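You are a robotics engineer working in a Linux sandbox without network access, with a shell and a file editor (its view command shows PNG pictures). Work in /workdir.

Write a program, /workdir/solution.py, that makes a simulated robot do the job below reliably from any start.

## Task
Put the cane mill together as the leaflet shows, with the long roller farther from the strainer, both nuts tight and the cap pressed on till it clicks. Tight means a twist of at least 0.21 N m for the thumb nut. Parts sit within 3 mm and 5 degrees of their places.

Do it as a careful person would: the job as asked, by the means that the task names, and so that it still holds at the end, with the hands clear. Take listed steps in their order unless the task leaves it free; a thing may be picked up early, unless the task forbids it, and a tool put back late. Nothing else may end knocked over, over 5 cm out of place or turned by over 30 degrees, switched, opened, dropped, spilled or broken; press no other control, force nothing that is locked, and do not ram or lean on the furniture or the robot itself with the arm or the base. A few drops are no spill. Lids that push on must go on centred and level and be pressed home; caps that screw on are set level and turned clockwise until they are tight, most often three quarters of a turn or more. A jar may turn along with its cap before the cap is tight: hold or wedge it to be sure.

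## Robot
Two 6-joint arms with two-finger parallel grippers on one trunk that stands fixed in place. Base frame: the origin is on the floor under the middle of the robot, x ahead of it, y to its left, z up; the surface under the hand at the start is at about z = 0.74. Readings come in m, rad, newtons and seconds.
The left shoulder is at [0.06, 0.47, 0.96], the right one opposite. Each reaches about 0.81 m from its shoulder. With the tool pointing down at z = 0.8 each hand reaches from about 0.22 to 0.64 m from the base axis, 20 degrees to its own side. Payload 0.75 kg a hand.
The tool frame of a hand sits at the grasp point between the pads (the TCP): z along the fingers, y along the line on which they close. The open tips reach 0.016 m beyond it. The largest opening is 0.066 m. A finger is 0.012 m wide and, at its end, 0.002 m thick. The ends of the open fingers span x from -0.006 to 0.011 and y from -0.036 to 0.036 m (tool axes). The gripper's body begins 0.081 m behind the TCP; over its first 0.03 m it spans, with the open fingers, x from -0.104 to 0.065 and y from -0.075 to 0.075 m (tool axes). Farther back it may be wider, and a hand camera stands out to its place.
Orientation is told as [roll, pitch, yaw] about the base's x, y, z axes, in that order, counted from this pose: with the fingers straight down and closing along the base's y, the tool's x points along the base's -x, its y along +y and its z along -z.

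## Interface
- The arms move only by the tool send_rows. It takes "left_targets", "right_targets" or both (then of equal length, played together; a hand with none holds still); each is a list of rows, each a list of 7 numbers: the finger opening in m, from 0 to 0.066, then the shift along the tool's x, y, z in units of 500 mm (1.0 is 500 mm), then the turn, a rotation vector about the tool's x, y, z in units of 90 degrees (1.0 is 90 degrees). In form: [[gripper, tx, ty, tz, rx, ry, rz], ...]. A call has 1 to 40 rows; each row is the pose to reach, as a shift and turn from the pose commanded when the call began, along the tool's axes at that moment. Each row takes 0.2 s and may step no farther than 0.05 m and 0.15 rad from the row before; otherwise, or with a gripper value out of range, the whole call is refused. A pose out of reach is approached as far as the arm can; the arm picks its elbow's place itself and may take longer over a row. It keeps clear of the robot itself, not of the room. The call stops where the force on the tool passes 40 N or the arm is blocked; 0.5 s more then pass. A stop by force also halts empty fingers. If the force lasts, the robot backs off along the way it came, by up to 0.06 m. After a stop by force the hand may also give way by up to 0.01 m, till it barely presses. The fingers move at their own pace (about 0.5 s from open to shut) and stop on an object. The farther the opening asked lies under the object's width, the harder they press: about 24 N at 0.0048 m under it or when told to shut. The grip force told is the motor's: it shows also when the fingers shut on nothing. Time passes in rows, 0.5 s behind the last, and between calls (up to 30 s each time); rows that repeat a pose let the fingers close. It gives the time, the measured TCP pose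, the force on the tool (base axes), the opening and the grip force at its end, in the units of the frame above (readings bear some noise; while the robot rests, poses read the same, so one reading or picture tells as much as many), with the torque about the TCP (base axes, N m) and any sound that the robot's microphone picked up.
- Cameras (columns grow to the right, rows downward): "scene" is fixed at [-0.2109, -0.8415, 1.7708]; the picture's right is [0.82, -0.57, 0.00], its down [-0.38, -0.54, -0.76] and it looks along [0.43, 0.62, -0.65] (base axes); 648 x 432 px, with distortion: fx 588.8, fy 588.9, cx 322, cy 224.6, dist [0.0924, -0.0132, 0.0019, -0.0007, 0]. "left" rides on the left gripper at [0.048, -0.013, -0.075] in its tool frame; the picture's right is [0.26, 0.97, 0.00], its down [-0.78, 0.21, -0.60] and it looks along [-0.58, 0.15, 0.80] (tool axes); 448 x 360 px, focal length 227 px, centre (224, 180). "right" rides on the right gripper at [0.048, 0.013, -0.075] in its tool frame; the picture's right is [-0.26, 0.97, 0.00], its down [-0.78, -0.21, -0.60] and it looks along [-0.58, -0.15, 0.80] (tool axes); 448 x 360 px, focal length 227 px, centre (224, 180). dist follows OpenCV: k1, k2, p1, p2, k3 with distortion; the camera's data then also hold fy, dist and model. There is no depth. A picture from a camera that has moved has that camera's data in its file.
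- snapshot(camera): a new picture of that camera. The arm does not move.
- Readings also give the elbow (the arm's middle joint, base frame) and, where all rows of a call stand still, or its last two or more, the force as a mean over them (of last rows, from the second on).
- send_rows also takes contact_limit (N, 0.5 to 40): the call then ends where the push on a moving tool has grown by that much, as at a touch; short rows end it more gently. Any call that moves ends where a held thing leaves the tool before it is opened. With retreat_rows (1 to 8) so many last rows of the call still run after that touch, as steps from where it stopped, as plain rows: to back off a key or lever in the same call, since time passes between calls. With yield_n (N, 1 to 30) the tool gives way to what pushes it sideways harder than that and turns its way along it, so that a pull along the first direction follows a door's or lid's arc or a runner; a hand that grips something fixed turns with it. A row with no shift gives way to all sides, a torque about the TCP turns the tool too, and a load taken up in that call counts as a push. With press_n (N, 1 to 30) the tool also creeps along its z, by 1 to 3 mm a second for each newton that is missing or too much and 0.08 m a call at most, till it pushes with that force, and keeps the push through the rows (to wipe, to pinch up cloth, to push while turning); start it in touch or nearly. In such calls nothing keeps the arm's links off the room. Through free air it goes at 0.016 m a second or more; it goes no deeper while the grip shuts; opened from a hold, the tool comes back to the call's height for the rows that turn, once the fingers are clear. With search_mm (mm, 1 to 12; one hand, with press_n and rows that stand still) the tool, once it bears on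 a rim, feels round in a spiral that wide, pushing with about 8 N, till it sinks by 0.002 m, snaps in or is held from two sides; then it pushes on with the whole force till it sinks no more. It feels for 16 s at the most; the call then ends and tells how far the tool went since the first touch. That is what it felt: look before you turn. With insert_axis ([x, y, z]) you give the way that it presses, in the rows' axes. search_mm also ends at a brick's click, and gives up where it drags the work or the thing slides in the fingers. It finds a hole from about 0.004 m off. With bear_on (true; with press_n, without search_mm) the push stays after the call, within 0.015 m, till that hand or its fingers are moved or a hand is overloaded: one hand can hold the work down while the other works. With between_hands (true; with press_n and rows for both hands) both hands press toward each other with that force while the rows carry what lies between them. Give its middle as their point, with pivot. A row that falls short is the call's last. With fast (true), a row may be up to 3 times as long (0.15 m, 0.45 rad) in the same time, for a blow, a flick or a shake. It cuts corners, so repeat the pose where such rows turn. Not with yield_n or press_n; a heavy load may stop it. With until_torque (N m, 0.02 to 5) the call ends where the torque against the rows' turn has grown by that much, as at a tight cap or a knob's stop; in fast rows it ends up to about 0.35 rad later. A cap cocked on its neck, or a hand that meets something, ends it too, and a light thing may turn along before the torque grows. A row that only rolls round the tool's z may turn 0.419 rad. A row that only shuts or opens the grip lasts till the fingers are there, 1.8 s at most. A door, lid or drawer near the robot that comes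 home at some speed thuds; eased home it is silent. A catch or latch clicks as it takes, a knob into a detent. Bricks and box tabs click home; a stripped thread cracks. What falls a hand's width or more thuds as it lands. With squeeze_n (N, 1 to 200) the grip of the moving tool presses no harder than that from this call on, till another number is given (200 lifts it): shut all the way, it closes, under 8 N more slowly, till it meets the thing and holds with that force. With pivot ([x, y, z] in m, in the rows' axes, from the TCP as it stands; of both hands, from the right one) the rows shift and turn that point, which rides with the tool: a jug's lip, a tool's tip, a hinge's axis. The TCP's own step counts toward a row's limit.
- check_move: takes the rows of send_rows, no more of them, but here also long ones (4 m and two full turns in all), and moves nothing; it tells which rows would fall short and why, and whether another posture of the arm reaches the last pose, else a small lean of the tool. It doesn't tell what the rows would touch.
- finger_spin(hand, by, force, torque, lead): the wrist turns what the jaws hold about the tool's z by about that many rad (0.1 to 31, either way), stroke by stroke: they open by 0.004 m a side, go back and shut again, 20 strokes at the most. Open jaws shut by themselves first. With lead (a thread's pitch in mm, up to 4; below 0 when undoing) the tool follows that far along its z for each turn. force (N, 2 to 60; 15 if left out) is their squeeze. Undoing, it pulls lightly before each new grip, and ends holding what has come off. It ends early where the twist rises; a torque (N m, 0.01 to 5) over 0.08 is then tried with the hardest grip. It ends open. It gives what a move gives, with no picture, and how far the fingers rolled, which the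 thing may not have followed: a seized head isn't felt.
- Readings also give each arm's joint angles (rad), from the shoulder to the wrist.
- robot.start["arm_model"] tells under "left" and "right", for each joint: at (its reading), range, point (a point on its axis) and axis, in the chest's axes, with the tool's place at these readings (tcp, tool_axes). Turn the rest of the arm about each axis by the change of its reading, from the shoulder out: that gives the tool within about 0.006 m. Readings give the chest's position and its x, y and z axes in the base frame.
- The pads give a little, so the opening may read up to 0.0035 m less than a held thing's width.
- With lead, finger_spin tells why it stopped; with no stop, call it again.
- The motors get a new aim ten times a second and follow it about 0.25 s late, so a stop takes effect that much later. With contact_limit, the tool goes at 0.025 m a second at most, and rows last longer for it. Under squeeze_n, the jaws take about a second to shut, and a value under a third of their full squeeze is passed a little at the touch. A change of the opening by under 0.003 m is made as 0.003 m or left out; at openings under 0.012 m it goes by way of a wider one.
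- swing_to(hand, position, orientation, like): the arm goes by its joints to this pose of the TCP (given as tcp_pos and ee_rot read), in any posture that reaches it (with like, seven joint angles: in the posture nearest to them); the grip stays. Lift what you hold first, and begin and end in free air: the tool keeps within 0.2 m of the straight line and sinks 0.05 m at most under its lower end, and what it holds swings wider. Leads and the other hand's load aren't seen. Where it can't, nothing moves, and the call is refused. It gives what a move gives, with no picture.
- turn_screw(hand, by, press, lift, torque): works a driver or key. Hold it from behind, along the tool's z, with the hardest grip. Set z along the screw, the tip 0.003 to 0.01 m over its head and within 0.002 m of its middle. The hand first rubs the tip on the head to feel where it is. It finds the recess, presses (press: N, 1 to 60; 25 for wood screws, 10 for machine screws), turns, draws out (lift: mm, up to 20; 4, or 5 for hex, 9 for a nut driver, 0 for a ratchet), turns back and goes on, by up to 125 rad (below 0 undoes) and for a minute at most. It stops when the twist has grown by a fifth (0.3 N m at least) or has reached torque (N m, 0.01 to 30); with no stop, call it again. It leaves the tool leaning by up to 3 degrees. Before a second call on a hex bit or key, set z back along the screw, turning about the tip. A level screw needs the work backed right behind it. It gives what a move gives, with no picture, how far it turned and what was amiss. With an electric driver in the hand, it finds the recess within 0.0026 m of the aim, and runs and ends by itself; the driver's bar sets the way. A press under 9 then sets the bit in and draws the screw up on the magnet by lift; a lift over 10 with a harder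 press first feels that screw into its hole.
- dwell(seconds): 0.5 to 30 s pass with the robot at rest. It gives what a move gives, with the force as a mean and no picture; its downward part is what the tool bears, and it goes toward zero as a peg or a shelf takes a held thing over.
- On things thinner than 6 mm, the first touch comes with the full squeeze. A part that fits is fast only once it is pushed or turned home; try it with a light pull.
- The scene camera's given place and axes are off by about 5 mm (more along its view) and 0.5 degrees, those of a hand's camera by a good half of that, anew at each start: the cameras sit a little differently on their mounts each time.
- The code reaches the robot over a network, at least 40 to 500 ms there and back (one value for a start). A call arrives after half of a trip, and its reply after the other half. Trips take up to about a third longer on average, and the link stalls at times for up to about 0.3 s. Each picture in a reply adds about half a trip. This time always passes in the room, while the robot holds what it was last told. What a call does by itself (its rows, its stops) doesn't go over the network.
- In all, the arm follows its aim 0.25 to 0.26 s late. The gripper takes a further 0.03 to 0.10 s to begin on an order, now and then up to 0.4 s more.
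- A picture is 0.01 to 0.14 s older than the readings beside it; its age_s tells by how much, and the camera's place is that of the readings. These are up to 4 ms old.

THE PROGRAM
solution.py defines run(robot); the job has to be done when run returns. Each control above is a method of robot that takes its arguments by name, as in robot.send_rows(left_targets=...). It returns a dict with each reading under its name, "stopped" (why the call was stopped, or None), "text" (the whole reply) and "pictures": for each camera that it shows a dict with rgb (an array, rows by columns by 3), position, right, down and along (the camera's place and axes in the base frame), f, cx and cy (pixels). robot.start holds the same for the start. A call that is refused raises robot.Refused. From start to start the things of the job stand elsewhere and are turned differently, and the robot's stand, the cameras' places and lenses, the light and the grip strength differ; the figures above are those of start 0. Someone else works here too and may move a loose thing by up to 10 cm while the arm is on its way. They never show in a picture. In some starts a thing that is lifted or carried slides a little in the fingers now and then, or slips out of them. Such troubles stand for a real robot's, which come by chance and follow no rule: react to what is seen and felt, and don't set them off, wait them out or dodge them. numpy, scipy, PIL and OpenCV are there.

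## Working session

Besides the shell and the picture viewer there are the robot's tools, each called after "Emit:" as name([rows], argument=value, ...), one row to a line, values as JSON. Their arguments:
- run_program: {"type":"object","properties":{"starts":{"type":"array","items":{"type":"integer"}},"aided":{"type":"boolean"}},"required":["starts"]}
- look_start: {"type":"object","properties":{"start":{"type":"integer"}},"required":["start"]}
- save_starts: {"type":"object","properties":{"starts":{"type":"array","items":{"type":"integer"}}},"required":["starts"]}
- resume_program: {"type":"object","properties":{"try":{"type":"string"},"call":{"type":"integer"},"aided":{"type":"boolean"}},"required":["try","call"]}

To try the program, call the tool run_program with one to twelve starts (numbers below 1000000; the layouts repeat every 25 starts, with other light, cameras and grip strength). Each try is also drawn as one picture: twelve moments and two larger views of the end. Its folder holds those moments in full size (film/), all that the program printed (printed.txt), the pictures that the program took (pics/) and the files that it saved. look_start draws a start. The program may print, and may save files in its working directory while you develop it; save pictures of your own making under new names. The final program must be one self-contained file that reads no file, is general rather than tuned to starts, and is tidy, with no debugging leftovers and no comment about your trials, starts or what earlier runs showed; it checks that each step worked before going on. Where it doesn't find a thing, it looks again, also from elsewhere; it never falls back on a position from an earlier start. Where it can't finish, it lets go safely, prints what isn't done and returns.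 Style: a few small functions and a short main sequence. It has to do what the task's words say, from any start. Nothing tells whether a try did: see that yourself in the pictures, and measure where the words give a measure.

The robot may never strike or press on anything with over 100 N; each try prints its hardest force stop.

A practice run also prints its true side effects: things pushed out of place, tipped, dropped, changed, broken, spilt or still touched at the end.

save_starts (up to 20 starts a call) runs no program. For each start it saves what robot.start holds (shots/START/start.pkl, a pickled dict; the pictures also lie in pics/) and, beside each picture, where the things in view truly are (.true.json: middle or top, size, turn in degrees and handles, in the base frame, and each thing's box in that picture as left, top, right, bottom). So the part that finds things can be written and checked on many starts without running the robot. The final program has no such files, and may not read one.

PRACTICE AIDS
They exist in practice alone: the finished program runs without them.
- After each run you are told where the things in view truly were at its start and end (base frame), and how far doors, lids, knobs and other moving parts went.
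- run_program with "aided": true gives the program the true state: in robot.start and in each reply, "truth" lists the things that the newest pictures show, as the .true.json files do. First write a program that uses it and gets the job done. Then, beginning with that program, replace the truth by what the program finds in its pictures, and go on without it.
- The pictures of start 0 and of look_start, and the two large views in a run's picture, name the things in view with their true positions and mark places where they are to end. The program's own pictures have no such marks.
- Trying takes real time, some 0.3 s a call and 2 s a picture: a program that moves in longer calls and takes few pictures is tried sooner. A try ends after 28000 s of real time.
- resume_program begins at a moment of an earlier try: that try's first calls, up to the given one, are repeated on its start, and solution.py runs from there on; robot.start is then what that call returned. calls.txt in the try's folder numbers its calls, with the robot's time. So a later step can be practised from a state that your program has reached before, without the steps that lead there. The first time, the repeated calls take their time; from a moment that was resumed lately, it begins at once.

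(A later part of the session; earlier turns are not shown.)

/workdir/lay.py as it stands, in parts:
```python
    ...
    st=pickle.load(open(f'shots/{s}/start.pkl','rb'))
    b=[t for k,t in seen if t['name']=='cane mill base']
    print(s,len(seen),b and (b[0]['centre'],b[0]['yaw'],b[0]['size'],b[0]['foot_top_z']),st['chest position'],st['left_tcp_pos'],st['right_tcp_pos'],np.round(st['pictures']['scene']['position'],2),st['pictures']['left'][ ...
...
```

```bash
cd /workdir; cat > lay2.py <<'E'
import json,glob,pickle,numpy as np,collections
def things(s):
    seen={}
    for c in ['scene','left','right']:
        for t in json.load(open(f'shots/{s}/pics/000_{c}.true.json'))['things']:
            seen.setdefault((t['name'],tuple(t['centre'])),t)
    return list(seen.values())
if __name__=='__main__':
  for s in range(40):
    T=things(s)
    print(s,[(t['name'][:5],t['centre'],t['tilt'],t['yaw'],t['foot_top_z']) for t in T if 'roller' in t['name']])
E
python3 lay2.py
cat > plot.py <<'E'
from lay2 import *
import cv2
col={'bronze bush':(0,140,255),'juice strainer':(200,200,0),'feed guide':(150,150,150),'long roller':(255,0,0),'short roller':(255,0,255),'mill gear':(0,0,0),'mill bridge':(0,150,0),'mill crank':(0,200,100),'thumb nut':(60,60,60),'shaft cap':(0,0,255),'cane mill base':(0,90,0),'roller holder':(50,120,180),'leaflet':(200,200,200)}
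S=330
ims=[]
for s in range(25):
    im=np.full((int(.7*S),int(1.3*S),3),255,np.uint8)
    P=lambda x,y:(int((0.65-y)*S),int((0.8-x)*S))
    for t in things(s)+things(s+25 if s<15 else s):
        a=np.radians(t['yaw']);c=t['centre'];sx,sy=t['size'][:2]
        if t['tilt']>45: sx=t['size'][2]
        pts=[P(c[0]+np.cos(a)*u*sx/2-np.sin(a)*v*sy/2,c[1]+np.sin(a)*u*sx/2+np.cos(a)*v*sy/2) for u,v in[(-1,-1),(1,-1),(1,1),(-1,1)]]
        cv2.polylines(im,[np.array(pts)],True,col[t['name']],1)
    for y in(.47,-.47): cv2.circle(im,P(.06,y),int(.6*S),(220,220,220),1)
    cv2.putText(im,str(s),(5,20),0,.6,(0,0,0));cv2.rectangle(im,(0,0),im.shape[1::-1],(0,0,0))
    ims.append(im)
ims+= [ims[0]*0]*3
cv2.imwrite('v/lay.png',np.vstack([np.hstack(ims[i*4:i*4+4]) for i in range(7)]))
E
python3 plot.py
```

```text
0 [('long ', [0.364, 0.448, 0.818], 0, 58.0, [0.74, 0.895]), ('short', [0.476, 0.466, 0.804], 0, -76.0, [0.74, 0.867])]
1 [('long ', [0.412, 0.306, 0.818], 0, -33.0, [0.74, 0.895]), ('short', [0.634, 0.138, 0.804], 0, -169.0, [0.74, 0.867])]
2 [('long ', [0.48, 0.278, 0.818], 0, -22.0, [0.74, 0.895]), ('short', [0.637, -0.048, 0.804], 0, 104.0, [0.74, 0.867])]
3 [('long ', [0.688, 0.222, 0.818], 0, -78.0, [0.74, 0.895]), ('short', [0.405, 0.386, 0.804], 0, 83.0, [0.74, 0.867])]
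4 [('long ', [0.324, 0.274, 0.818], 0, 180.0, [0.74, 0.895]), ('short', [0.362, 0.43, 0.804], 0, -6.0, [0.74, 0.867])]
5 [('long ', [0.287, 0.209, 0.818], 0, 89.0, [0.74, 0.895]), ('short', [0.493, 0.216, 0.764], 90, -108.0, [0.736, 0.791])]
6 [('long ', [0.307, 0.265, 0.818], 0, 86.0, [0.74, 0.895]), ('short', [0.379, 0.266, 0.804], 0, -88.0, [0.74, 0.867])]
7 [('long ', [0.698, 0.253, 0.818], 0, 2.0, [0.74, 0.895]), ('short', [0.426, 0.169, 0.804], 0, -165.0, [0.74, 0.867])]
8 [('long ', [0.562, 0.213, 0.818], 0, 30.0, [0.74, 0.895]), ('short', [0.283, 0.399, 0.804], 0, 162.0, [0.74, 0.867])]
9 [('long ', [0.628, 0.144, 0.818], 0, 67.0, [0.74, 0.895]), ('short', [0.312, 0.479, 0.804], 0, -101.0, [0.74, 0.867]), ('rolle', [0.53, 0.325, 0.752], 0, -90.0, [0.74, 0.764])]
10 [('long ', [0.277, 0.139, 0.818], 0, 66.0, [0.74, 0.895]), ('short', [0.456, 0.367, 0.804], 0, 48.0, [0.74, 0.867])]
11 [('long ', [0.546, 0.042, 0.787], 65, 166.0, [0.73, 0.844]), ('short', [0.664, -0.038, 0.804], 0, -11.0, [0.74, 0.867])]
12 [('long ', [0.672, 0.144, 0.818], 0, 131.0, [0.74, 0.895]), ('short', [0.356, 0.21, 0.775], 90, 92.0, [0.742, 0.807]), ('rolle', [0.488, 0.279, 0.752], 0, -92.0, [0.74, 0.764])]
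13 [('long ', [0.318, 0.289, 0.818], 0, 62.0, [0.74, 0.895]), ('short', [0.454, 0.29, 0.804], 0, 71.0, [0.74, 0.867])]
14 [('long ', [0.335, 0.334, 0.818], 0, 67.0, [0.74, 0.895]), ('short', [0.482, 0.248, 0.804], 0, 25.0, [0.74, 0.867]), ('rolle', [0.58, 0.275, 0.752], 0, -90.0, [0.74, 0.764])]
15 [('long ', [0.339, 0.268, 0.818], 0, 135.0, [0.74, 0.895]), ('short', [0.602, 0.034, 0.804], 0, 77.0, [0.74, 0.867])]
16 [('long ', [0.654, 0.345, 0.818], 0, -62.0, [0.74, 0.895]), ('short', [0.647, 0.505, 0.804], 0, -40.0, [0.74, 0.867])]
17 [('long ', [0.538, -0.028, 0.818], 0, 69.0, [0.74, 0.895]), ('short', [0.287, 0.252, 0.804], 0, 143.0, [0.74, 0.867]), ('rolle', [0.48, 0.275, 0.752], 0, -90.0, [0.74, 0.764])]
18 [('long ', [0.535, 0.393, 0.764], 90, 6.0, [0.736, 0.791]), ('short', [0.593, 0.035, 0.764], 90, -172.0, [0.736, 0.791])]
19 [('long ', [0.493, 0.247, 0.818], 0, -138.0, [0.74, 0.895]), ('short', [0.682, 0.091, 0.804], 0, -53.0, [0.74, 0.867])]
20 [('long ', [0.545, 0.483, 0.818], 0, -145.0, [0.74, 0.895]), ('short', [0.342, 0.148, 0.804], 0, -172.0, [0.74, 0.867]), ('rolle', [0.58, 0.325, 0.752], 0, -90.0, [0.74, 0.764])]
21 [('long ', [0.511, 0.283, 0.764], 90, -109.0, [0.73, 0.798]), ('short', [0.399, 0.251, 0.804], 0, 104.0, [0.74, 0.867])]
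22 [('long ', [0.664, 0.36, 0.818], 0, 38.0, [0.74, 0.895]), ('short', [0.632, 0.164, 0.804], 0, 68.0, [0.74, 0.867])]
23 [('long ', [0.621, 0.045, 0.818], 0, -36.0, [0.74, 0.895]), ('short', [0.477, 0.407, 0.804], 0, -157.0, [0.74, 0.867])]
24 [('long ', [0.546, 0.103, 0.783], 70, -77.0, [0.732, 0.834]), ('short', [0.317, 0.271, 0.804], 0, 56.0, [0.74, 0.867])]
25 [('long ', [0.363, 0.448, 0.818], 0, 58.0, [0.74, 0.895]), ('short', [0.476, 0.467, 0.804], 0, -76.0, [0.74, 0.867])]
26 [('long ', [0.412, 0.306, 0.818], 0, -33.0, [0.74, 0.895]), ('short', [0.634, 0.138, 0.804], 0, -169.0, [0.74, 0.867])]
27 [('long ', [0.48, 0.278, 0.818], 0, -22.0, [0.74, 0.895]), ('short', [0.637, -0.048, 0.804], 0, 104.0, [0.74, 0.867])]
28 [('long ', [0.688, 0.222, 0.818], 0, -78.0, [0.74, 0.895]), ('short', [0.405, 0.386, 0.804], 0, 83.0, [0.74, 0.867])]
29 [('long ', [0.324, 0.274, 0.818], 0, 180.0, [0.74, 0.895]), ('short', [0.362, 0.43, 0.804], 0, -6.0, [0.74, 0.867])]
30 [('long ', [0.287, 0.209, 0.818], 0, 89.0, [0.74, 0.895]), ('short', [0.493, 0.216, 0.764], 90, -108.0, [0.736, 0.791])]
31 [('long ', [0.307, 0.265, 0.818], 0, 86.0, [0.74, 0.895]), ('short', [0.379, 0.266, 0.804], 0, -88.0, [0.74, 0.867])]
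32 [('long ', [0.698, 0.254, 0.818], 0, 2.0, [0.74, 0.895]), ('short', [0.426, 0.169, 0.804], 0, -165.0, [0.74, 0.867])]
33 [('long ', [0.562, 0.213, 0.818], 0, 30.0, [0.74, 0.895]), ('short', [0.283, 0.399, 0.804], 0, 162.0, [0.74, 0.867])]
34 [('long ', [0.628, 0.144, 0.818], 0, 67.0, [0.74, 0.895]), ('short', [0.312, 0.479, 0.804], 0, -101.0, [0.74, 0.867]), ('rolle', [0.53, 0.325, 0.752], 0, -90.0, [0.74, 0.764])]
35 [('long ', [0.277, 0.139, 0.818], 0, 66.0, [0.74, 0.895]), ('short', [0.456, 0.367, 0.804], 0, 48.0, [0.74, 0.867])]
36 [('long ', [0.546, 0.042, 0.787], 65, 166.0, [0.73, 0.844]), ('short', [0.664, -0.038, 0.804], 0, -11.0, [0.74, 0.867]), ('rolle', [0.608, 0.194, 0.752], 0, -74.0, [0.74, 0.764])]
37 [('long ', [0.672, 0.144, 0.818], 0, 131.0, [0.74, 0.895]), ('short', [0.356, 0.21, 0.775], 90, 92.0, [0.742, 0.807])]
38 [('long ', [0.318, 0.289, 0.818], 0, 62.0, [0.74, 0.895]), ('short', [0.454, 0.29, 0.804], 0, 71.0, [0.74, 0.867])]
39 [('long ', [0.335, 0.334, 0.818], 0, 67.0, [0.74, 0.895]), ('short', [0.482, 0.248, 0.804], 0, 25.0, [0.74, 0.867])]
```

View /workdir/v/lay.png

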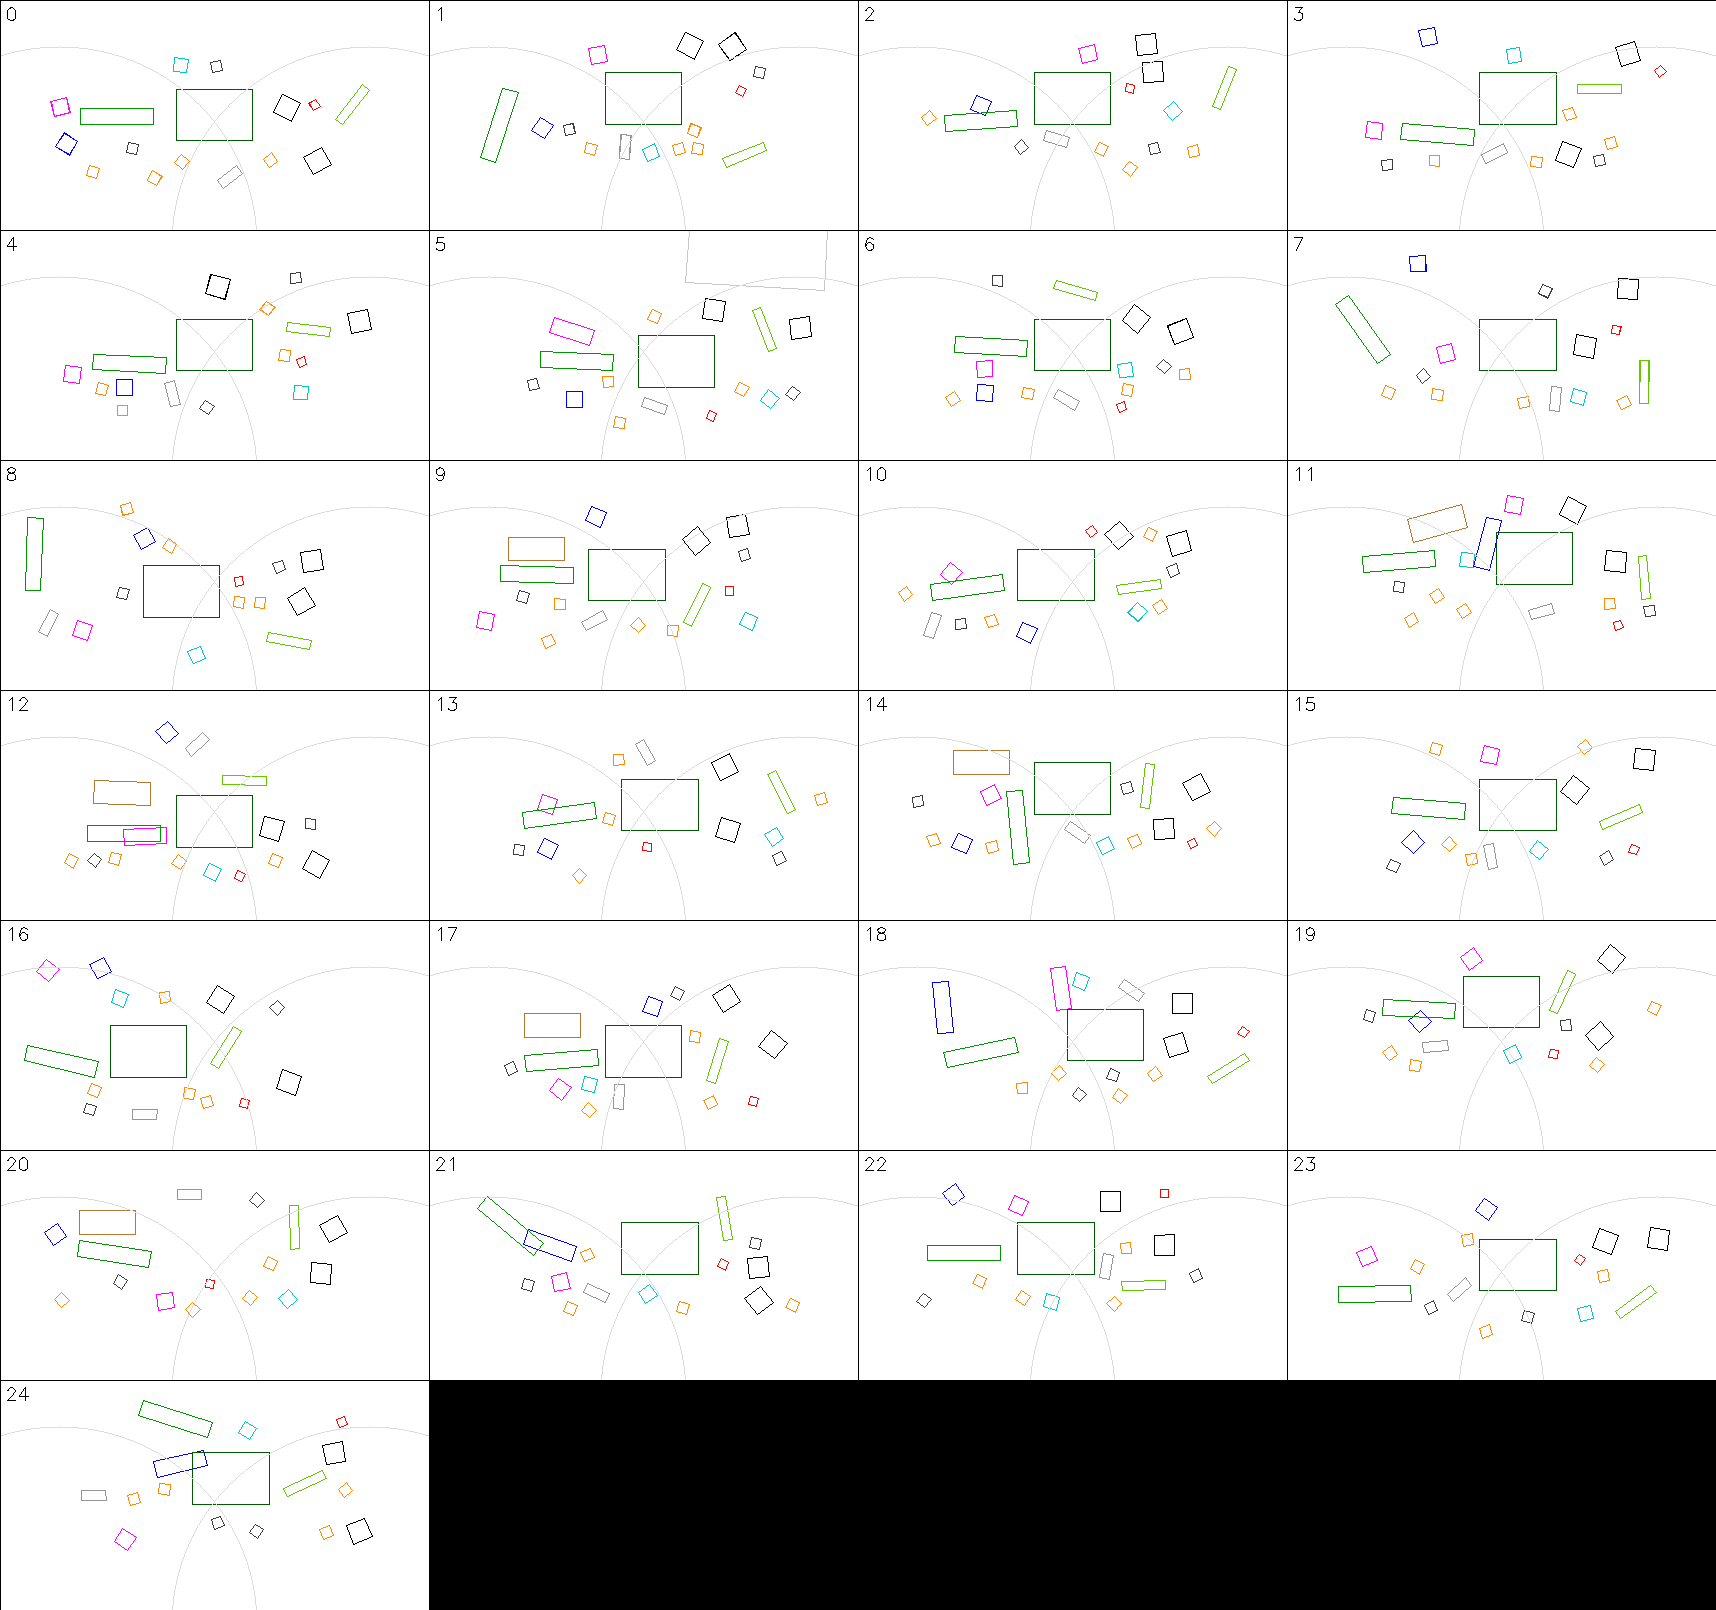

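```bash
cd /workdir; cat > solution.py <<'E'
import numpy as np, time, pickle
from scipy.spatial.transform import Rotation as Rot
R0=np.diag([-1.,1,-1])
def toR(rpy): return Rot.from_euler('xyz',rpy).as_matrix()@R0
def toE(R): return Rot.from_matrix(R@R0).as_euler('xyz')
def run(robot):
    print([m for m in dir(robot) if not m.startswith('_')])
    print(robot.start.keys())
    print(robot.start.get('truth'))
    def sw(h,p,e):
        t=time.time()
        try:
            r=robot.swing_to(hand=h,position=list(p),orientation=list(e))
            print('SWING',h,p,e,time.time()-t,'\n',r['text'],r.keys())
        except robot.Refused as x: print('refused',x)
    def snap(c):
        t=time.time()
        r=robot.snapshot(camera=c); print('SNAP',time.time()-t,r['text'],r.keys(),[ (t['name'],t['centre'],t['yaw']) for t in r.get('truth',[]) if t['name'] in('leaflet','roller holder')])
    sw('left',[0.3,0.45,1.05],[0,0,0])
    t=time.time()
    r=robot.send_rows(right_targets=[[0.066,0,0,-0.05,0,0,0]]); print(time.time()-t,r['text'],r.keys(),r['pictures'].keys())
    sw('right',[0.55,-0.25,1.0],[0,-0.35,0]); snap('right'); snap('scene')
    for y in (-0.12,-0.2,-0.28,-0.36):
        for x,z in ((0.68,0.98),(0.63,0.90)):
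            sw('right',[x,y,z],[0,-0.35,0.15]); snap('right')
    snap('scene')
E
```

```text
(no output)
```

Emit:
run_program(starts=[0], aided=true)

```text
start 0: the program ran to its end; ended at 16 s after 22 calls; force stops 0; side effects: none; picture: runs/003_start0/film.png
truly, at the start (base frame, m): bronze bush middle [0.279, 0.368, 0.75], turned 166.0 degrees; bronze bush middle [0.26, 0.181, 0.75], turned 149.0 degrees; bronze bush middle [0.309, 0.099, 0.75], turned -133.0 degrees; bronze bush middle [0.314, -0.17, 0.75], turned 37.0 degrees; juice strainer middle [0.602, 0.102, 0.76], turned 83.0 degrees; feed guide middle [0.264, -0.047, 0.78], turned -53.0 degrees; long roller middle [0.364, 0.448, 0.818], turned 58.0 degrees; mill gear middle [0.473, -0.22, 0.751], turned 153.0 degrees; short roller middle [0.476, 0.466, 0.804], turned -76.0 degrees; mill gear middle [0.312, -0.312, 0.751], turned -151.0 degrees; mill bridge middle [0.447, 0.295, 0.745], turned -90.0 degrees; mill crank middle [0.483, -0.418, 0.769], turned -38.0 degrees; thumb nut middle [0.35, 0.249, 0.748], turned -100.0 degrees; thumb nut middle [0.598, -0.006, 0.748], turned -81.0 degrees; shaft cap middle [0.482, -0.304, 0.748], turned 124.0 degrees; cane mill base middle [0.452, 0.0, 0.82], turned -90.0 degrees
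truly, at the end (base frame, m): bronze bush middle [0.279, 0.368, 0.75], turned 166.0 degrees; bronze bush middle [0.26, 0.181, 0.75], turned 149.0 degrees; bronze bush middle [0.309, 0.099, 0.75], turned -133.0 degrees; bronze bush middle [0.314, -0.17, 0.75], turned 37.0 degrees; juice strainer middle [0.602, 0.102, 0.76], turned 83.0 degrees; feed guide middle [0.264, -0.047, 0.78], turned -53.0 degrees; long roller middle [0.364, 0.448, 0.818], turned 58.0 degrees; mill gear middle [0.473, -0.22, 0.751], turned 153.0 degrees; short roller middle [0.476, 0.466, 0.804], turned -76.0 degrees; mill gear middle [0.312, -0.312, 0.751], turned -151.0 degrees; mill bridge middle [0.447, 0.295, 0.745], turned -90.0 degrees; mill crank middle [0.483, -0.418, 0.769], turned -38.0 degrees; thumb nut middle [0.35, 0.249, 0.748], turned -100.0 degrees; thumb nut middle [0.598, -0.006, 0.748], turned -81.0 degrees; shaft cap middle [0.482, -0.304, 0.748], turned 124.0 degrees; leaflet middle [0.794, -0.191, 0.873], turned -91.0 degrees
t_ee_rot: [-0.003, -0.332, 0.15]
right_wrist_force: [-12.1, -2.7, -1.9]
right_wrist_torque: [-0.04, -0.08, -0.01]
right_gripper_width: 0.0659
right_gripper_force: 0.1
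right_joint angles: [0.182, 0.876, 0.0, 0.515, -0.014, 1.421, 0.031]
right_elbow: [0.324, -0.421, 1.1058]
chest position: [-0.0001, -0.0001, 0.9601]
chest axes: [[1.0, 0.0, 0.0], [0.0, 1.0, 0.0], [0.0, 0.0, 1.0]] dict_keys(['stopped', 'text', 'time_s', 'left_tcp_pos', 'left_ee_rot', 'left_wrist_force', 'left_wrist_torque', 'left_gripper_width', 'left_gripper_force', 'left_joint angles', 'left_elbow', 'right_tcp_pos', 'right_ee_rot', 'right_wrist_force', 'right_wrist_torque', 'right_gripper_width', 'right_gripper_force', 'right_joint angles', 'right_elbow', 'chest position', 'chest axes', 'truth', 'pictures'])
SNAP 0.44359755516052246 taken dict_keys(['stopped', 'text', 'taken', 'truth', 'pictures']) [('leaflet', [0.794, -0.191, 0.873], -91.0), ('roller holder', [0.53, 0.275, 0.752], -90.0)]
SWING right [0.63, -0.36, 0.9] [0, -0.35, 0.15] 1.1526219844818115 
 time_s: 15.4
left_tcp_pos: [0.3007, 0.4492, 1.0443]
left_ee_rot: [0.005, 0.023, -0.001]
left_wrist_force: [2.3, -0.5, -0.4]
left_wrist_torque: [0.04, 0.09, 0.03]
left_gripper_width: 0.0659
left_gripper_force: 0.1
left_joint angles: [0.087, -0.372, 0.0, 1.998, -0.003, 1.538, 0.086]
left_elbow: [0.007, 0.4749, 1.2608]
right_tcp_pos: [0.6263, -0.3621, 0.8712]
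right_ee_rot: [-0.003, -0.295, 0.152]
right_wrist_force: [10.3, 1.1, -0.8]
right_wrist_torque: [0.01, 0.13, 0.0]
right_gripper_width: 0.0659
right_gripper_force: 0.0
right_joint angles: [0.194, 0.675, 0.0, 1.215, -0.019, 0.956, 0.051]
right_elbow: [0.29, -0.4252, 1.1572]
chest position: [-0.0001, -0.0001, 0.9601]
chest axes: [[1.0, 0.0, 0.0], [0.0, 1.0, 0.0], [0.0, 0.0, 1.0]] dict_keys(['stopped', 'text', 'time_s', 'left_tcp_pos', 'left_ee_rot', 'left_wrist_force', 'left_wrist_torque', 'left_gripper_width', 'left_gripper_force', 'left_joint angles', 'left_elbow', 'right_tcp_pos', 'right_ee_rot', 'right_wrist_force', 'right_wrist_torque', 'right_gripper_width', 'right_gripper_force', 'right_joint angles', 'right_elbow', 'chest position', 'chest axes', 'truth', 'pictures'])
SNAP 0.4193844795227051 taken dict_keys(['stopped', 'text', 'taken', 'truth', 'pictures']) [('leaflet', [0.794, -0.191, 0.873], -91.0), ('roller holder', [0.53, 0.275, 0.752], -90.0)]
SNAP 0.6799871921539307 taken dict_keys(['stopped', 'text', 'taken', 'truth', 'pictures']) [('leaflet', [0.794, -0.191, 0.873], -91.0)]
```

```bash
cd /workdir; ls -R runs/003_start0; cat runs/003_start0/calls.txt; cut -c1-400 runs/003_start0/printed.txt | grep -v -E "^(chest|left_)" | head -70; python3 -c "
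from PIL import Image
import glob
f=sorted(glob.glob('runs/003_start0/pics/*right.png'))[-9:]
im=Image.new('RGB',(448*3,360*3))
for i,p in enumerate(f): im.paste(Image.open(p).rotate(180),((i%3)*448,(i//3)*360))
im.resize((448*3*3//2,360*3*3//2),Image.LANCZOS).save('v/a.png')"
```

```text
runs/003_start0:
calls.txt
film
film.png
pics
printed.txt
solution.py

runs/003_start0/film:
00_0s.png
01_0s.png
02_5s.png
03_5s.png
04_5s.png
05_11s.png
06_11s.png
07_16s.png
08_16s.png
09_16s.png
10_16s.png
11_16s.png

runs/003_start0/pics:
000_left.json
000_left.png
000_right.json
000_right.png
000_scene.json
000_scene.png
004_right.json
004_right.png
005_scene.json
005_scene.png
007_right.json
007_right.png
009_right.json
009_right.png
011_right.json
011_right.png
013_right.json
013_right.png
015_right.json
015_right.png
018_right.json
018_right.png
020_right.json
020_right.png
022_right.json
022_right.png
023_scene.json
023_scene.png
1 1.5 s swing_to
2 2.5 s send_rows
3 4.1 s swing_to
4 4.4 s snapshot
5 4.8 s snapshot
6 5.5 s snapshot
7 6.2 s snapshot
8 7.0 s snapshot
9 8.6 s swing_to
10 8.9 s snapshot
11 9.6 s snapshot
12 11.0 s swing_to
13 11.3 s snapshot
14 13.1 s swing_to
15 13.4 s snapshot
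16 15.4 s swing_to
17 15.6 s snapshot
18 16.1 s snapshot
['Refused', 'start']
dict_keys(['stopped', 'text', 'time_s', 'left_tcp_pos', 'left_ee_rot', 'left_wrist_force', 'left_wrist_torque', 'left_gripper_width', 'left_gripper_force', 'left_joint angles', 'left_elbow', 'right_tcp_pos', 'right_ee_rot', 'right_wrist_force', 'right_wrist_torque', 'right_gripper_width', 'right_gripper_force', 'right_joint angles', 'right_elbow', 'chest position', 'chest axes', 'truth', 'pictures
[{'name': 'bronze bush', 'centre': [0.279, 0.368, 0.75], 'size': [0.032, 0.032, 0.019], 'yaw': 166.0, 'tilt': 0, 'foot_top_z': [0.74, 0.759]}, {'name': 'bronze bush', 'centre': [0.26, 0.181, 0.75], 'size': [0.032, 0.032, 0.019], 'yaw': 149.0, 'tilt': 0, 'foot_top_z': [0.74, 0.759]}, {'name': 'bronze bush', 'centre': [0.309, 0.099, 0.75], 'size': [0.032, 0.032, 0.019], 'yaw': -133.0, 'tilt': 0, 'fo
SWING left [0.3, 0.45, 1.05] [0, 0, 0] 0.896625280380249 
 time_s: 1.5
right_tcp_pos: [0.3529, -0.0236, 0.9702]
right_ee_rot: [-0.012, 0.009, 0.002]
right_wrist_force: [-0.1, -0.4, 0.0]
right_wrist_torque: [0.04, 0.01, -0.02]
right_gripper_width: 0.0659
right_gripper_force: 0.0
right_joint angles: [0.99, 0.693, 0.0, 0.822, 0.002, 1.642, 0.988]
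right_elbow: [0.1898, -0.2721, 1.153]
0.5456323623657227 time_s: 2.5
right_tcp_pos: [0.3525, -0.0246, 0.9986]
right_ee_rot: [-0.005, 0.003, 0.0]
right_wrist_force: [-5.1, -9.3, -3.8]
right_wrist_torque: [0.1, -0.01, -0.01]
right_gripper_width: 0.0659
right_gripper_force: 0.0
right_joint angles: [0.99, 0.693, 0.0, 0.724, 0.002, 1.731, 0.988]
right_elbow: [0.1899, -0.2711, 1.1529]
right joints allow a turn about the tool's z of: [1.92, -4.014]
SWING right [0.55, -0.25, 1.0] [0, -0.35, 0] 0.881549596786499 
 time_s: 4.1
right_tcp_pos: [0.5498, -0.2473, 0.9751]
right_ee_rot: [-0.018, -0.298, 0.0]
right_wrist_force: [8.6, 4.2, 1.2]
right_wrist_torque: [-0.01, 0.12, -0.05]
right_gripper_width: 0.0659
right_gripper_force: 0.0
right_joint angles: [0.483, 0.469, 0.0, 1.218, -0.164, 1.201, 0.525]
right_elbow: [0.227, -0.3821, 1.2008]
SNAP 0.4689605236053467 taken dict_keys(['stopped', 'text', 'taken', 'truth', 'pictures']) [('leaflet', [0.794, -0.191, 0.873], -91.0)]
SNAP 0.6426572799682617 taken dict_keys(['stopped', 'text', 'taken', 'truth', 'pictures']) [('leaflet', [0.794, -0.191, 0.873], -91.0)]
refused it found no way there; nothing moved
SNAP 0.3681631088256836 taken dict_keys(['stopped', 'text', 'taken', 'truth', 'pictures']) [('leaflet', [0.794, -0.191, 0.873], -91.0)]
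refused it found no way there; nothing moved
SNAP 0.37905192375183105 taken dict_keys(['stopped', 'text', 'taken', 'truth', 'pictures']) [('leaflet', [0.794, -0.191, 0.873], -91.0)]
refused it found no way there; nothing moved
SNAP 0.3809785842895508 taken dict_keys(['stopped', 'text', 'taken', 'truth', 'pictures']) [('leaflet', [0.794, -0.191, 0.873], -91.0)]
SWING right [0.63, -0.2, 0.9] [0, -0.35, 0.15] 0.9259116649627686 
 time_s: 8.6
right_tcp_pos: [0.6243, -0.201, 0.8903]
right_ee_rot: [-0.009, -0.327, 0.15]
right_wrist_force: [-10.7, -4.3, 0.4]
right_wrist_torque: [-0.12, 0.11, -0.03]
right_gripper_width: 0.0659
right_gripper_force: 0.0
right_joint angles: [0.48, 0.86, 0.0, 0.813, -0.122, 1.164, 0.361]
right_elbow: [0.296, -0.3468, 1.11]
SNAP 0.4081699848175049 taken dict_keys(['stopped', 'text', 'taken', 'truth', 'pictures']) [('leaflet', [0.794, -0.191, 0.873], -91.0)]
refused it found no way there; nothing moved
SNAP 0.3795900344848633 taken dict_keys(['stopped', 'text', 'taken', 'truth', 'pictures']) [('leaflet', [0.794, -0.191, 0.873], -91.0)]
SWING right [0.63, -0.28, 0.9] [0, -0.35, 0.15] 0.8024716377258301 
 time_s: 11.0
right_tcp_pos: [0.6262, -0.2803, 0.8688]
right_ee_rot: [-0.012, -0.295, 0.153]
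right_wrist_force: [10.2, 3.0, -1.2]
right_wrist_torque: [-0.06, 0.08, -0.02]
right_gripper_width: 0.0659
right_gripper_force: 0.1
right_joint angles: [0.346, 0.763, 0.0, 1.065, -0.079, 1.03, 0.223]
right_elbow: [0.2949, -0.3851, 1.136]
SNAP 0.6007707118988037 taken dict_keys(['stopped', 'text', 'taken', 'truth', 'pictures']) [('leaflet', [0.794, -0.191, 0.873], -91.0)]
SWING right [0.68, -0.36, 0.98] [0, -0.35, 0.15] 0.9999182224273682 
 time_s: 13.1
right_tcp_pos: [0.6786, -0.3589, 0.9712]
right_ee_rot: [-0.003, -0.332, 0.15]
right_wrist_force: [-12.1, -2.7, -1.9]
```

View /workdir/v/a.png

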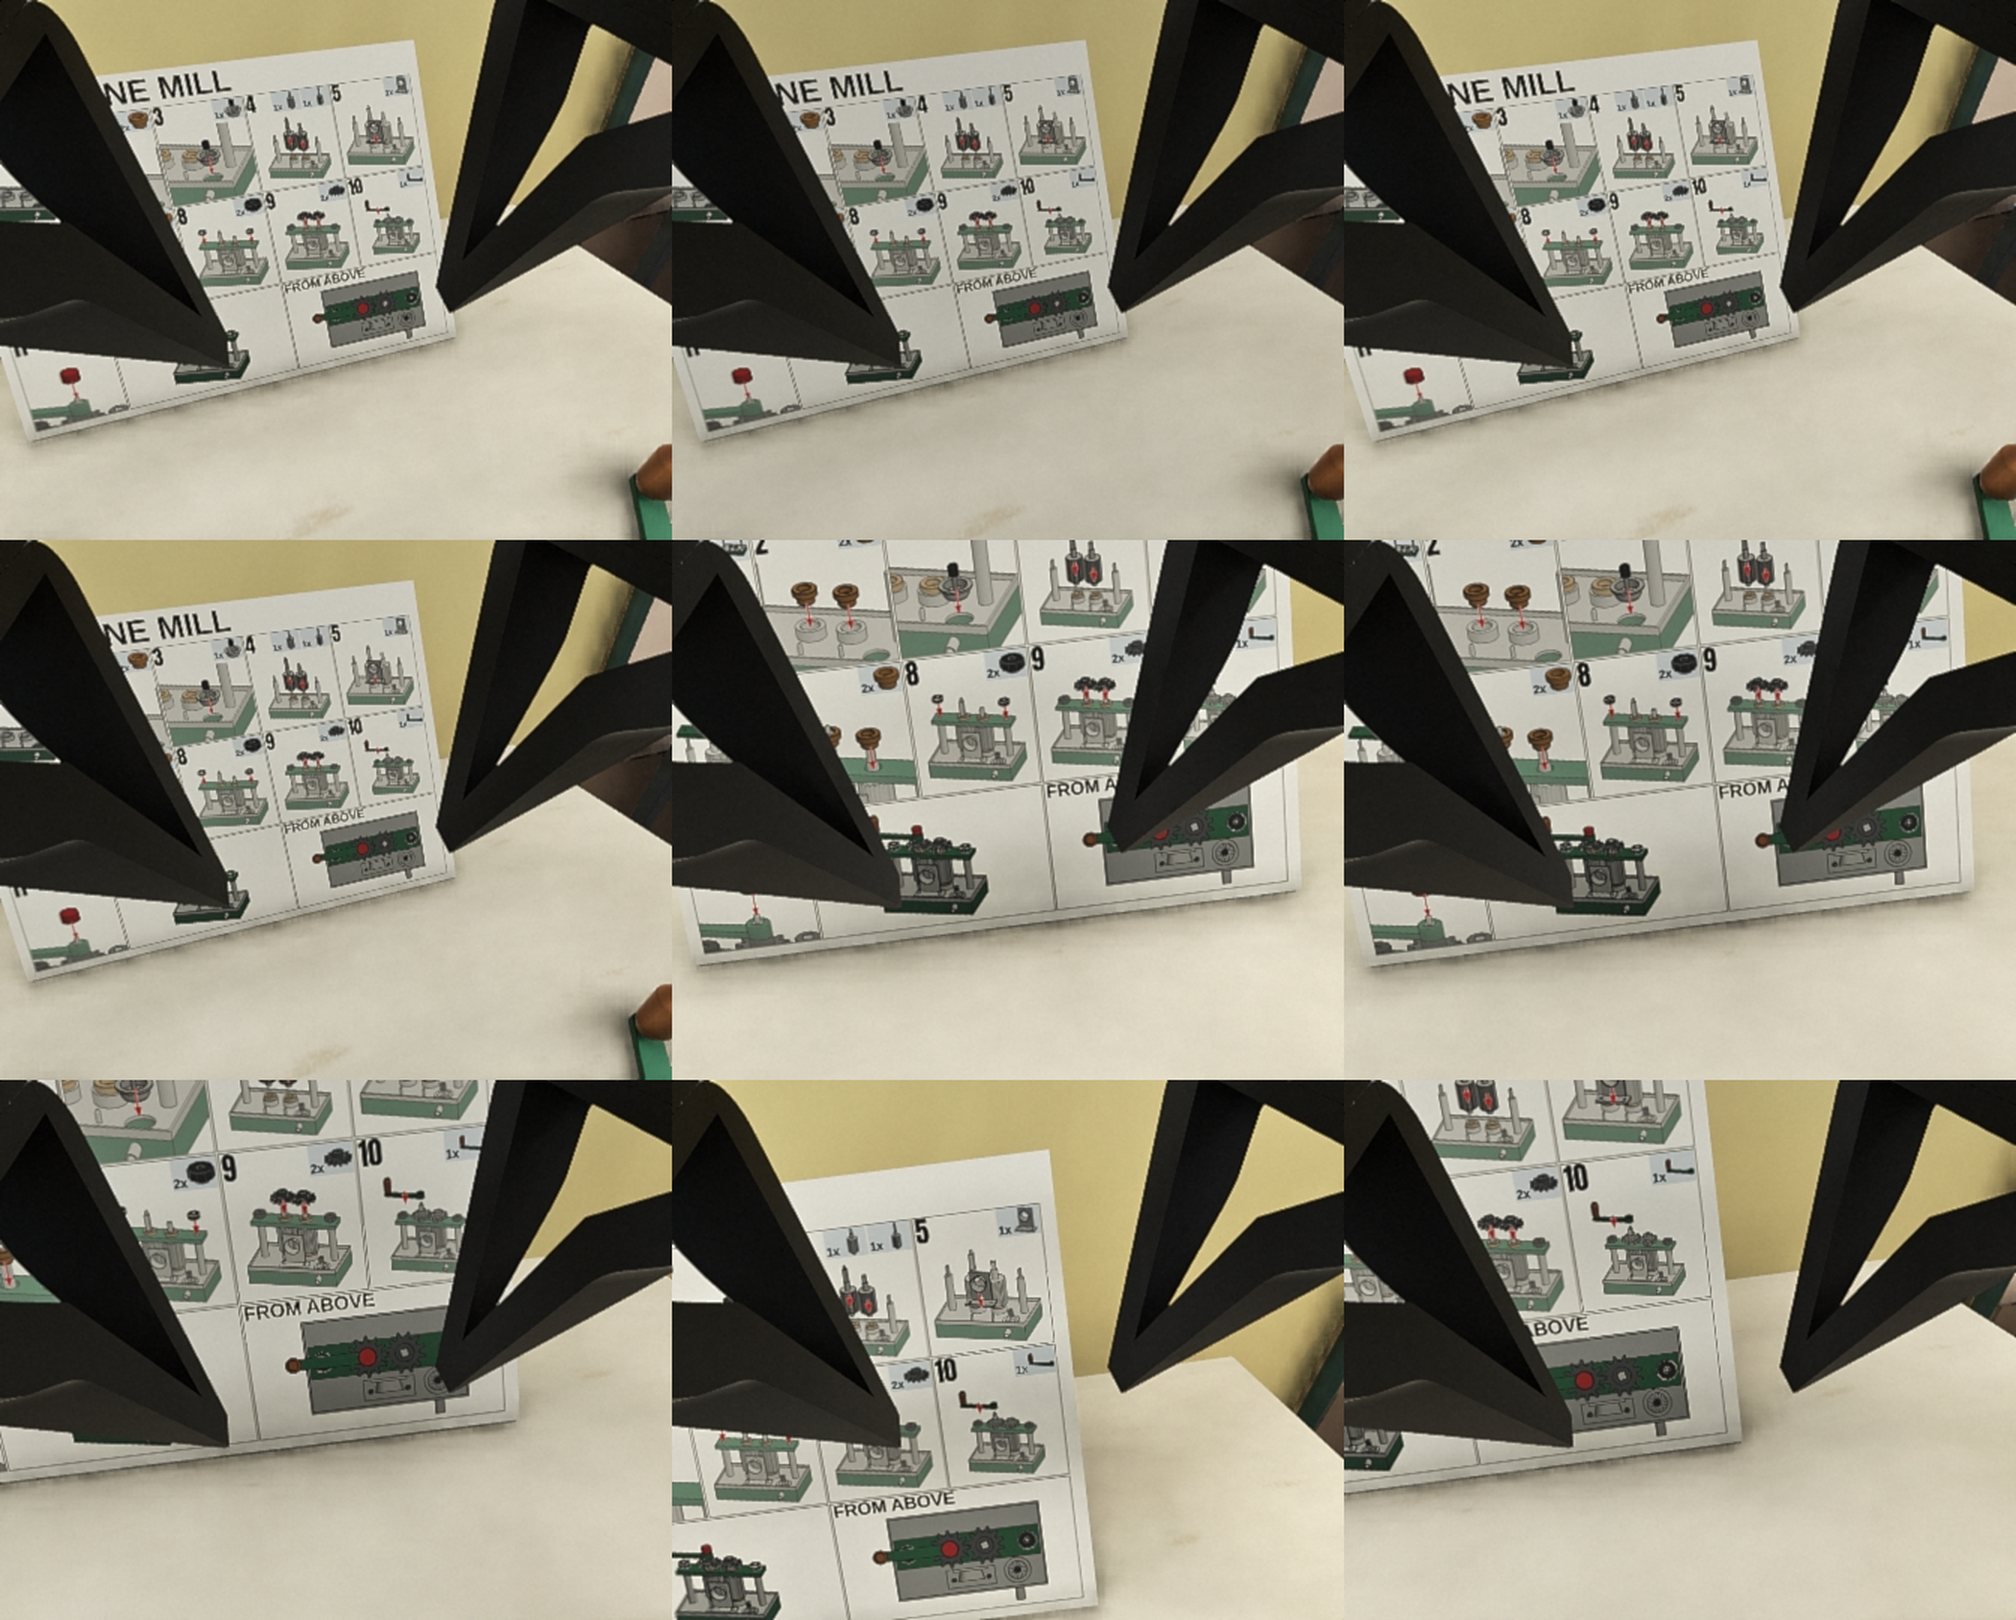

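```bash
mkdir -p /workdir/dev; cd /workdir; cat > dev/xlib.py <<'E'
import numpy as np, time, pickle
from scipy.spatial.transform import Rotation as Rot
R0=np.diag([-1.,1,-1])
def toR(rpy): return Rot.from_euler('xyz',rpy).as_matrix()@R0
def toE(R): return Rot.from_matrix(R@R0).as_euler('xyz')
def T_(R,p):
    T=np.eye(4);T[:3,:3]=R;T[:3,3]=p;return T
def rv(v): return Rot.from_rotvec(v).as_matrix()
def lg(R): return Rot.from_matrix(R).as_rotvec()
IDX=[0,1,3,4,5,6]
class Kin:
    def __init__(s,start,h):
        m=start['arm_model'][h]
        C=T_(np.array(start['chest axes']).T,start['chest position']); C=T_(np.eye(3),[0,0,0.96])
        s.q0=np.array(m['at'])[IDX]; s.rng=np.array(m['range'])[IDX]
        s.p=np.array(m['point'])[IDX]+C[:3,3]; s.a=np.array(m['axis'])[IDX]; s.a/=np.linalg.norm(s.a,axis=1)[:,None]
        s.T0=T_(Rot.from_matrix(np.array(m['tool_axes']).T).as_matrix(),np.array(m['tcp'])+C[:3,3])
    def fk(s,q,jac=False):
        T=np.eye(4);A=[];P=[]
        for i in range(6):
            A.append(T[:3,:3]@s.a[i]);P.append(T[:3,:3]@s.p[i]+T[:3,3])
            R=rv(s.a[i]*(q[i]-s.q0[i])); T=T@T_(R,s.p[i]-R@s.p[i])
        T=T@s.T0
        if not jac: return T
        A=np.array(A);P=np.array(P)
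        return T,np.vstack([np.cross(A,T[:3,3]-P).T,A.T])
    def ik(s,T,q):
        q=np.array(q,float)
        for i in range(60):
            F,J=s.fk(q,True); e=np.r_[T[:3,3]-F[:3,3],lg(T[:3,:3]@F[:3,:3].T)]
            if np.abs(e).max()<1e-6: return q
            d=np.linalg.solve(J.T@J+1e-6*np.eye(6),J.T@e); d*=min(1,.3/np.abs(d).max())
            q=np.clip(q+d,s.rng[:,0],s.rng[:,1])
        return None
def camT(p): return T_(np.array([p['right'],p['down'],p['along']]).T,p['position'])
def toolT(r,h): return T_(toR(r[h+'_ee_rot']),r[h+'_tcp_pos'])
def Q(r,h): return np.array(r[h+'_joint angles'])[IDX]
class Bot:
    def __init__(s,robot):
        s.robot=robot; s.r=robot.start; s.log=[('start',{}, {k:v for k,v in s.r.items() if k!='pictures'})]
        s.kin={h:Kin(s.r,h) for h in('left','right')}
        s.cmd={h:toolT(s.r,h) for h in s.kin}; s.g={h:.066 for h in s.kin}
        s.mount={h:np.linalg.inv(toolT(s.r,h))@camT(s.r['pictures'][h]) for h in s.kin} if 'left' in s.r['pictures'] else None
    def call(s,n,**k):
        r=getattr(s.robot,n)(**k)
        d={a:b for a,b in r.items() if a!='pictures'}; d['cams']={c:{a:b for a,b in p.items() if a!='rgb'} for c,p in r['pictures'].items()}
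        s.log.append((n,k,d))
        if 'left_tcp_pos' in r: s.r=r
        return r
    def save(s): pickle.dump(s.log,open('log.pkl','wb'))
    def swing(s,h,T):
        q=s.kin[h].ik(T,Q(s.r,h))
        if q is None:
            for seed in ([.5,.3,1.2,0,1.5,0],[.5,.3,1.2,0,1.5,2],[.5,.3,1.2,0,1.5,-2]):
                q=s.kin[h].ik(T,seed)
                if q is not None: break
        if q is None: print('no ik',h,T[:3,3]); return False
        try: s.call('swing_to',hand=h,position=T[:3,3].tolist(),orientation=toE(T[:3,:3]).tolist(),like=np.insert(q,2,0).tolist())
        except s.robot.Refused as x: print('refused',x,T[:3,3]); return False
        s.cmd[h]=T; s.log[-1][2]['cmd']={k:v.copy() for k,v in s.cmd.items()}; return True
    def rows(s,h,Ts,g=None,**k):
        if g is not None: s.g[h]=g
        C=np.linalg.inv(s.cmd[h]); rows=[]
        for T in Ts:
            D=C@T; rows.append([s.g[h],*(D[:3,3]/.5),*(lg(D[:3,:3])/(np.pi/2))])
        r=s.call('send_rows',**{h+'_targets':[[float(x) for x in w] for w in rows]},**k); s.cmd[h]=Ts[-1]
        s.log[-1][2]['cmd']={k:v.copy() for k,v in s.cmd.items()}
        return r
    def line(s,h,T,step=.03,rstep=.12,hold=0,**k):
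        A=s.cmd[h]; d=T[:3,3]-A[:3,3]; w=lg(T[:3,:3]@A[:3,:3].T)
        n=int(max(1,np.ceil(np.linalg.norm(d)/step),np.ceil(np.linalg.norm(w)/rstep)))
        return s.rows(h,[T_(rv(w*t)@A[:3,:3],A[:3,3]+d*t) for t in np.arange(1,n+1)/n]+[T]*hold,**k)
    def snap(s,c): return s.call('snapshot',camera=c)
    def viewT(s,h,target,dist,yaw,pitch,px=(224,110)):
        R=toR([0,pitch,yaw]); M=s.mount[h]
        ray=np.array([(px[0]-224)/227,(px[1]-180)/227,1]); ray/=np.linalg.norm(ray)
        return T_(R,np.array(target)-R@(M[:3,3]+M[:3,:3]@ray*dist))
E
cat > dev/x2.py <<'E'
def run(robot):
    b=Bot(robot); print(b.mount)
    b.swing('left',T_(toR([0,0,0]),[0.3,0.45,1.05]))
    def view(h,t,d,yaw,pitch,px=(224,110),zmin=0.80):
        T=b.viewT(h,t,d,yaw,pitch,px)
        if T[2,3]<zmin+.02: print('low',T[:3,3]); return
        if b.swing(h,T): b.snap(h); print('view',len(b.log),h,t,d,yaw,pitch)
    b.swing('right',T_(toR([0,0,0]),[0.45,-0.25,1.05]))
    for z,x in((0.95,0.765),(0.87,0.73),(0.80,0.705)):
        for y in (-0.33,-0.24,-0.15,-0.06):
            view('right',[x,y,z+.01],0.15,0.2,-0.6,(224,130))
        b.swing('right',T_(toR([0,-.4,0]),[0.55,-0.25,1.0]))
    b.swing('right',T_(toR([0,0,0]),[0.35,-0.1,1.05]))
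    for yaw in(-0.8,0,0.8,1.6,2.2):
        for pitch in(0.35,0,-0.4):
            view('right',[0.452,0,0.80],0.27,yaw,pitch,zmin=.92)
    b.snap('scene')
    b.save()
E
cat dev/xlib.py dev/x2.py > solution.py
```

```text
(no output)
```

Emit:
run_program(starts=[0], aided=true)

```text
start 0: the program ran to its end; ended at 29 s after 25 calls; force stops 0; side effects: none; picture: runs/004_start0/film.png
truly, at the start (base frame, m): bronze bush middle [0.279, 0.368, 0.75], turned 166.0 degrees; bronze bush middle [0.26, 0.181, 0.75], turned 149.0 degrees; bronze bush middle [0.309, 0.099, 0.75], turned -133.0 degrees; bronze bush middle [0.314, -0.17, 0.75], turned 37.0 degrees; juice strainer middle [0.602, 0.102, 0.76], turned 83.0 degrees; feed guide middle [0.264, -0.047, 0.78], turned -53.0 degrees; long roller middle [0.364, 0.448, 0.818], turned 58.0 degrees; mill gear middle [0.473, -0.22, 0.751], turned 153.0 degrees; short roller middle [0.476, 0.466, 0.804], turned -76.0 degrees; mill gear middle [0.312, -0.312, 0.751], turned -151.0 degrees; mill bridge middle [0.447, 0.295, 0.745], turned -90.0 degrees; mill crank middle [0.483, -0.418, 0.769], turned -38.0 degrees; thumb nut middle [0.35, 0.249, 0.748], turned -100.0 degrees; thumb nut middle [0.598, -0.006, 0.748], turned -81.0 degrees; shaft cap middle [0.482, -0.304, 0.748], turned 124.0 degrees; cane mill base middle [0.452, 0.0, 0.82], turned -90.0 degrees
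truly, at the end (base frame, m): bronze bush middle [0.279, 0.368, 0.75], turned 166.0 degrees; bronze bush middle [0.26, 0.181, 0.75], turned 149.0 degrees; bronze bush middle [0.309, 0.099, 0.75], turned -133.0 degrees; juice strainer middle [0.602, 0.102, 0.76], turned 83.0 degrees; feed guide middle [0.264, -0.047, 0.78], turned -53.0 degrees; long roller middle [0.364, 0.448, 0.818], turned 58.0 degrees; mill gear middle [0.473, -0.22, 0.751], turned 153.0 degrees; short roller middle [0.476, 0.466, 0.804], turned -76.0 degrees; mill gear middle [0.312, -0.312, 0.751], turned -151.0 degrees; mill bridge middle [0.447, 0.295, 0.745], turned -90.0 degrees; mill crank middle [0.483, -0.418, 0.769], turned -38.0 degrees; thumb nut middle [0.35, 0.249, 0.748], turned -100.0 degrees; thumb nut middle [0.598, -0.006, 0.748], turned -81.0 degrees; shaft cap middle [0.482, -0.304, 0.748], turned 124.0 degrees; cane mill base middle [0.452, 0.0, 0.82], turned -90.0 degrees; leaflet middle [0.794, -0.191, 0.873], turned -91.0 degrees
{'left': array([[ 0.25637571, -0.77552917, -0.57701091,  0.04820403],
       [ 0.96660132,  0.2067411 ,  0.15172891, -0.01186753],
       [ 0.00166068, -0.59661075,  0.80256235, -0.07544934],
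       [ 0.        ,  0.        ,  0.        ,  1.        ]]), 'right': array([[-0.25616192, -0.77544099, -0.57709708,  0.04784589],
       [ 0.96667741, -0.20454406, -0.15422804,  0.01319731],
       [ 0.00149536, -0.5972917 ,  0.80194703, -0.07483617],
       [ 0.        ,  0.        ,  0.        ,  1.        ]])}
view 5 right [0.765, -0.33, 0.96] 0.15 0.2 -0.6
no ik right [ 0.72074216 -0.24611918  1.00450802]
no ik right [ 0.72074216 -0.15611918  1.00450802]
no ik right [ 0.72074216 -0.06611918  1.00450802]
view 8 right [0.73, -0.33, 0.88] 0.15 0.2 -0.6
view 10 right [0.73, -0.24, 0.88] 0.15 0.2 -0.6
no ik right [ 0.68574216 -0.15611918  0.92450802]
no ik right [ 0.68574216 -0.06611918  0.92450802]
view 13 right [0.705, -0.33, 0.81] 0.15 0.2 -0.6
view 15 right [0.705, -0.24, 0.81] 0.15 0.2 -0.6
view 17 right [0.705, -0.15, 0.81] 0.15 0.2 -0.6
no ik right [ 0.66074216 -0.06611918  0.85450802]
no ik right [ 0.47655286 -0.01046642  0.98220368]
no ik right [0.43198485 0.03542252 0.97959735]
no ik right [0.38542266 0.08336475 0.95009446]
no ik right [0.47661429 0.01032112 0.98220368]
no ik right [0.41264475 0.01032112 0.97959735]
view 21 right [0.452, 0, 0.8] 0.27 0 -0.4
no ik right [0.46174502 0.02484801 0.98220368]
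no ik right [ 0.41717701 -0.02104093  0.97959735]
view 23 right [0.452, 0, 0.8] 0.27 0.8 -0.4
no ik right [0.44096455 0.02430242 0.98220368]
no ik right [ 0.44283243 -0.03963984  0.97959735]
view 25 right [0.452, 0, 0.8] 0.27 1.6 -0.4
no ik right [0.42916987 0.01382657 0.98220368]
no ik right [ 0.46681602 -0.03789257  0.97959735]
no ik right [ 0.50614663 -0.09192587  0.95009446]
```

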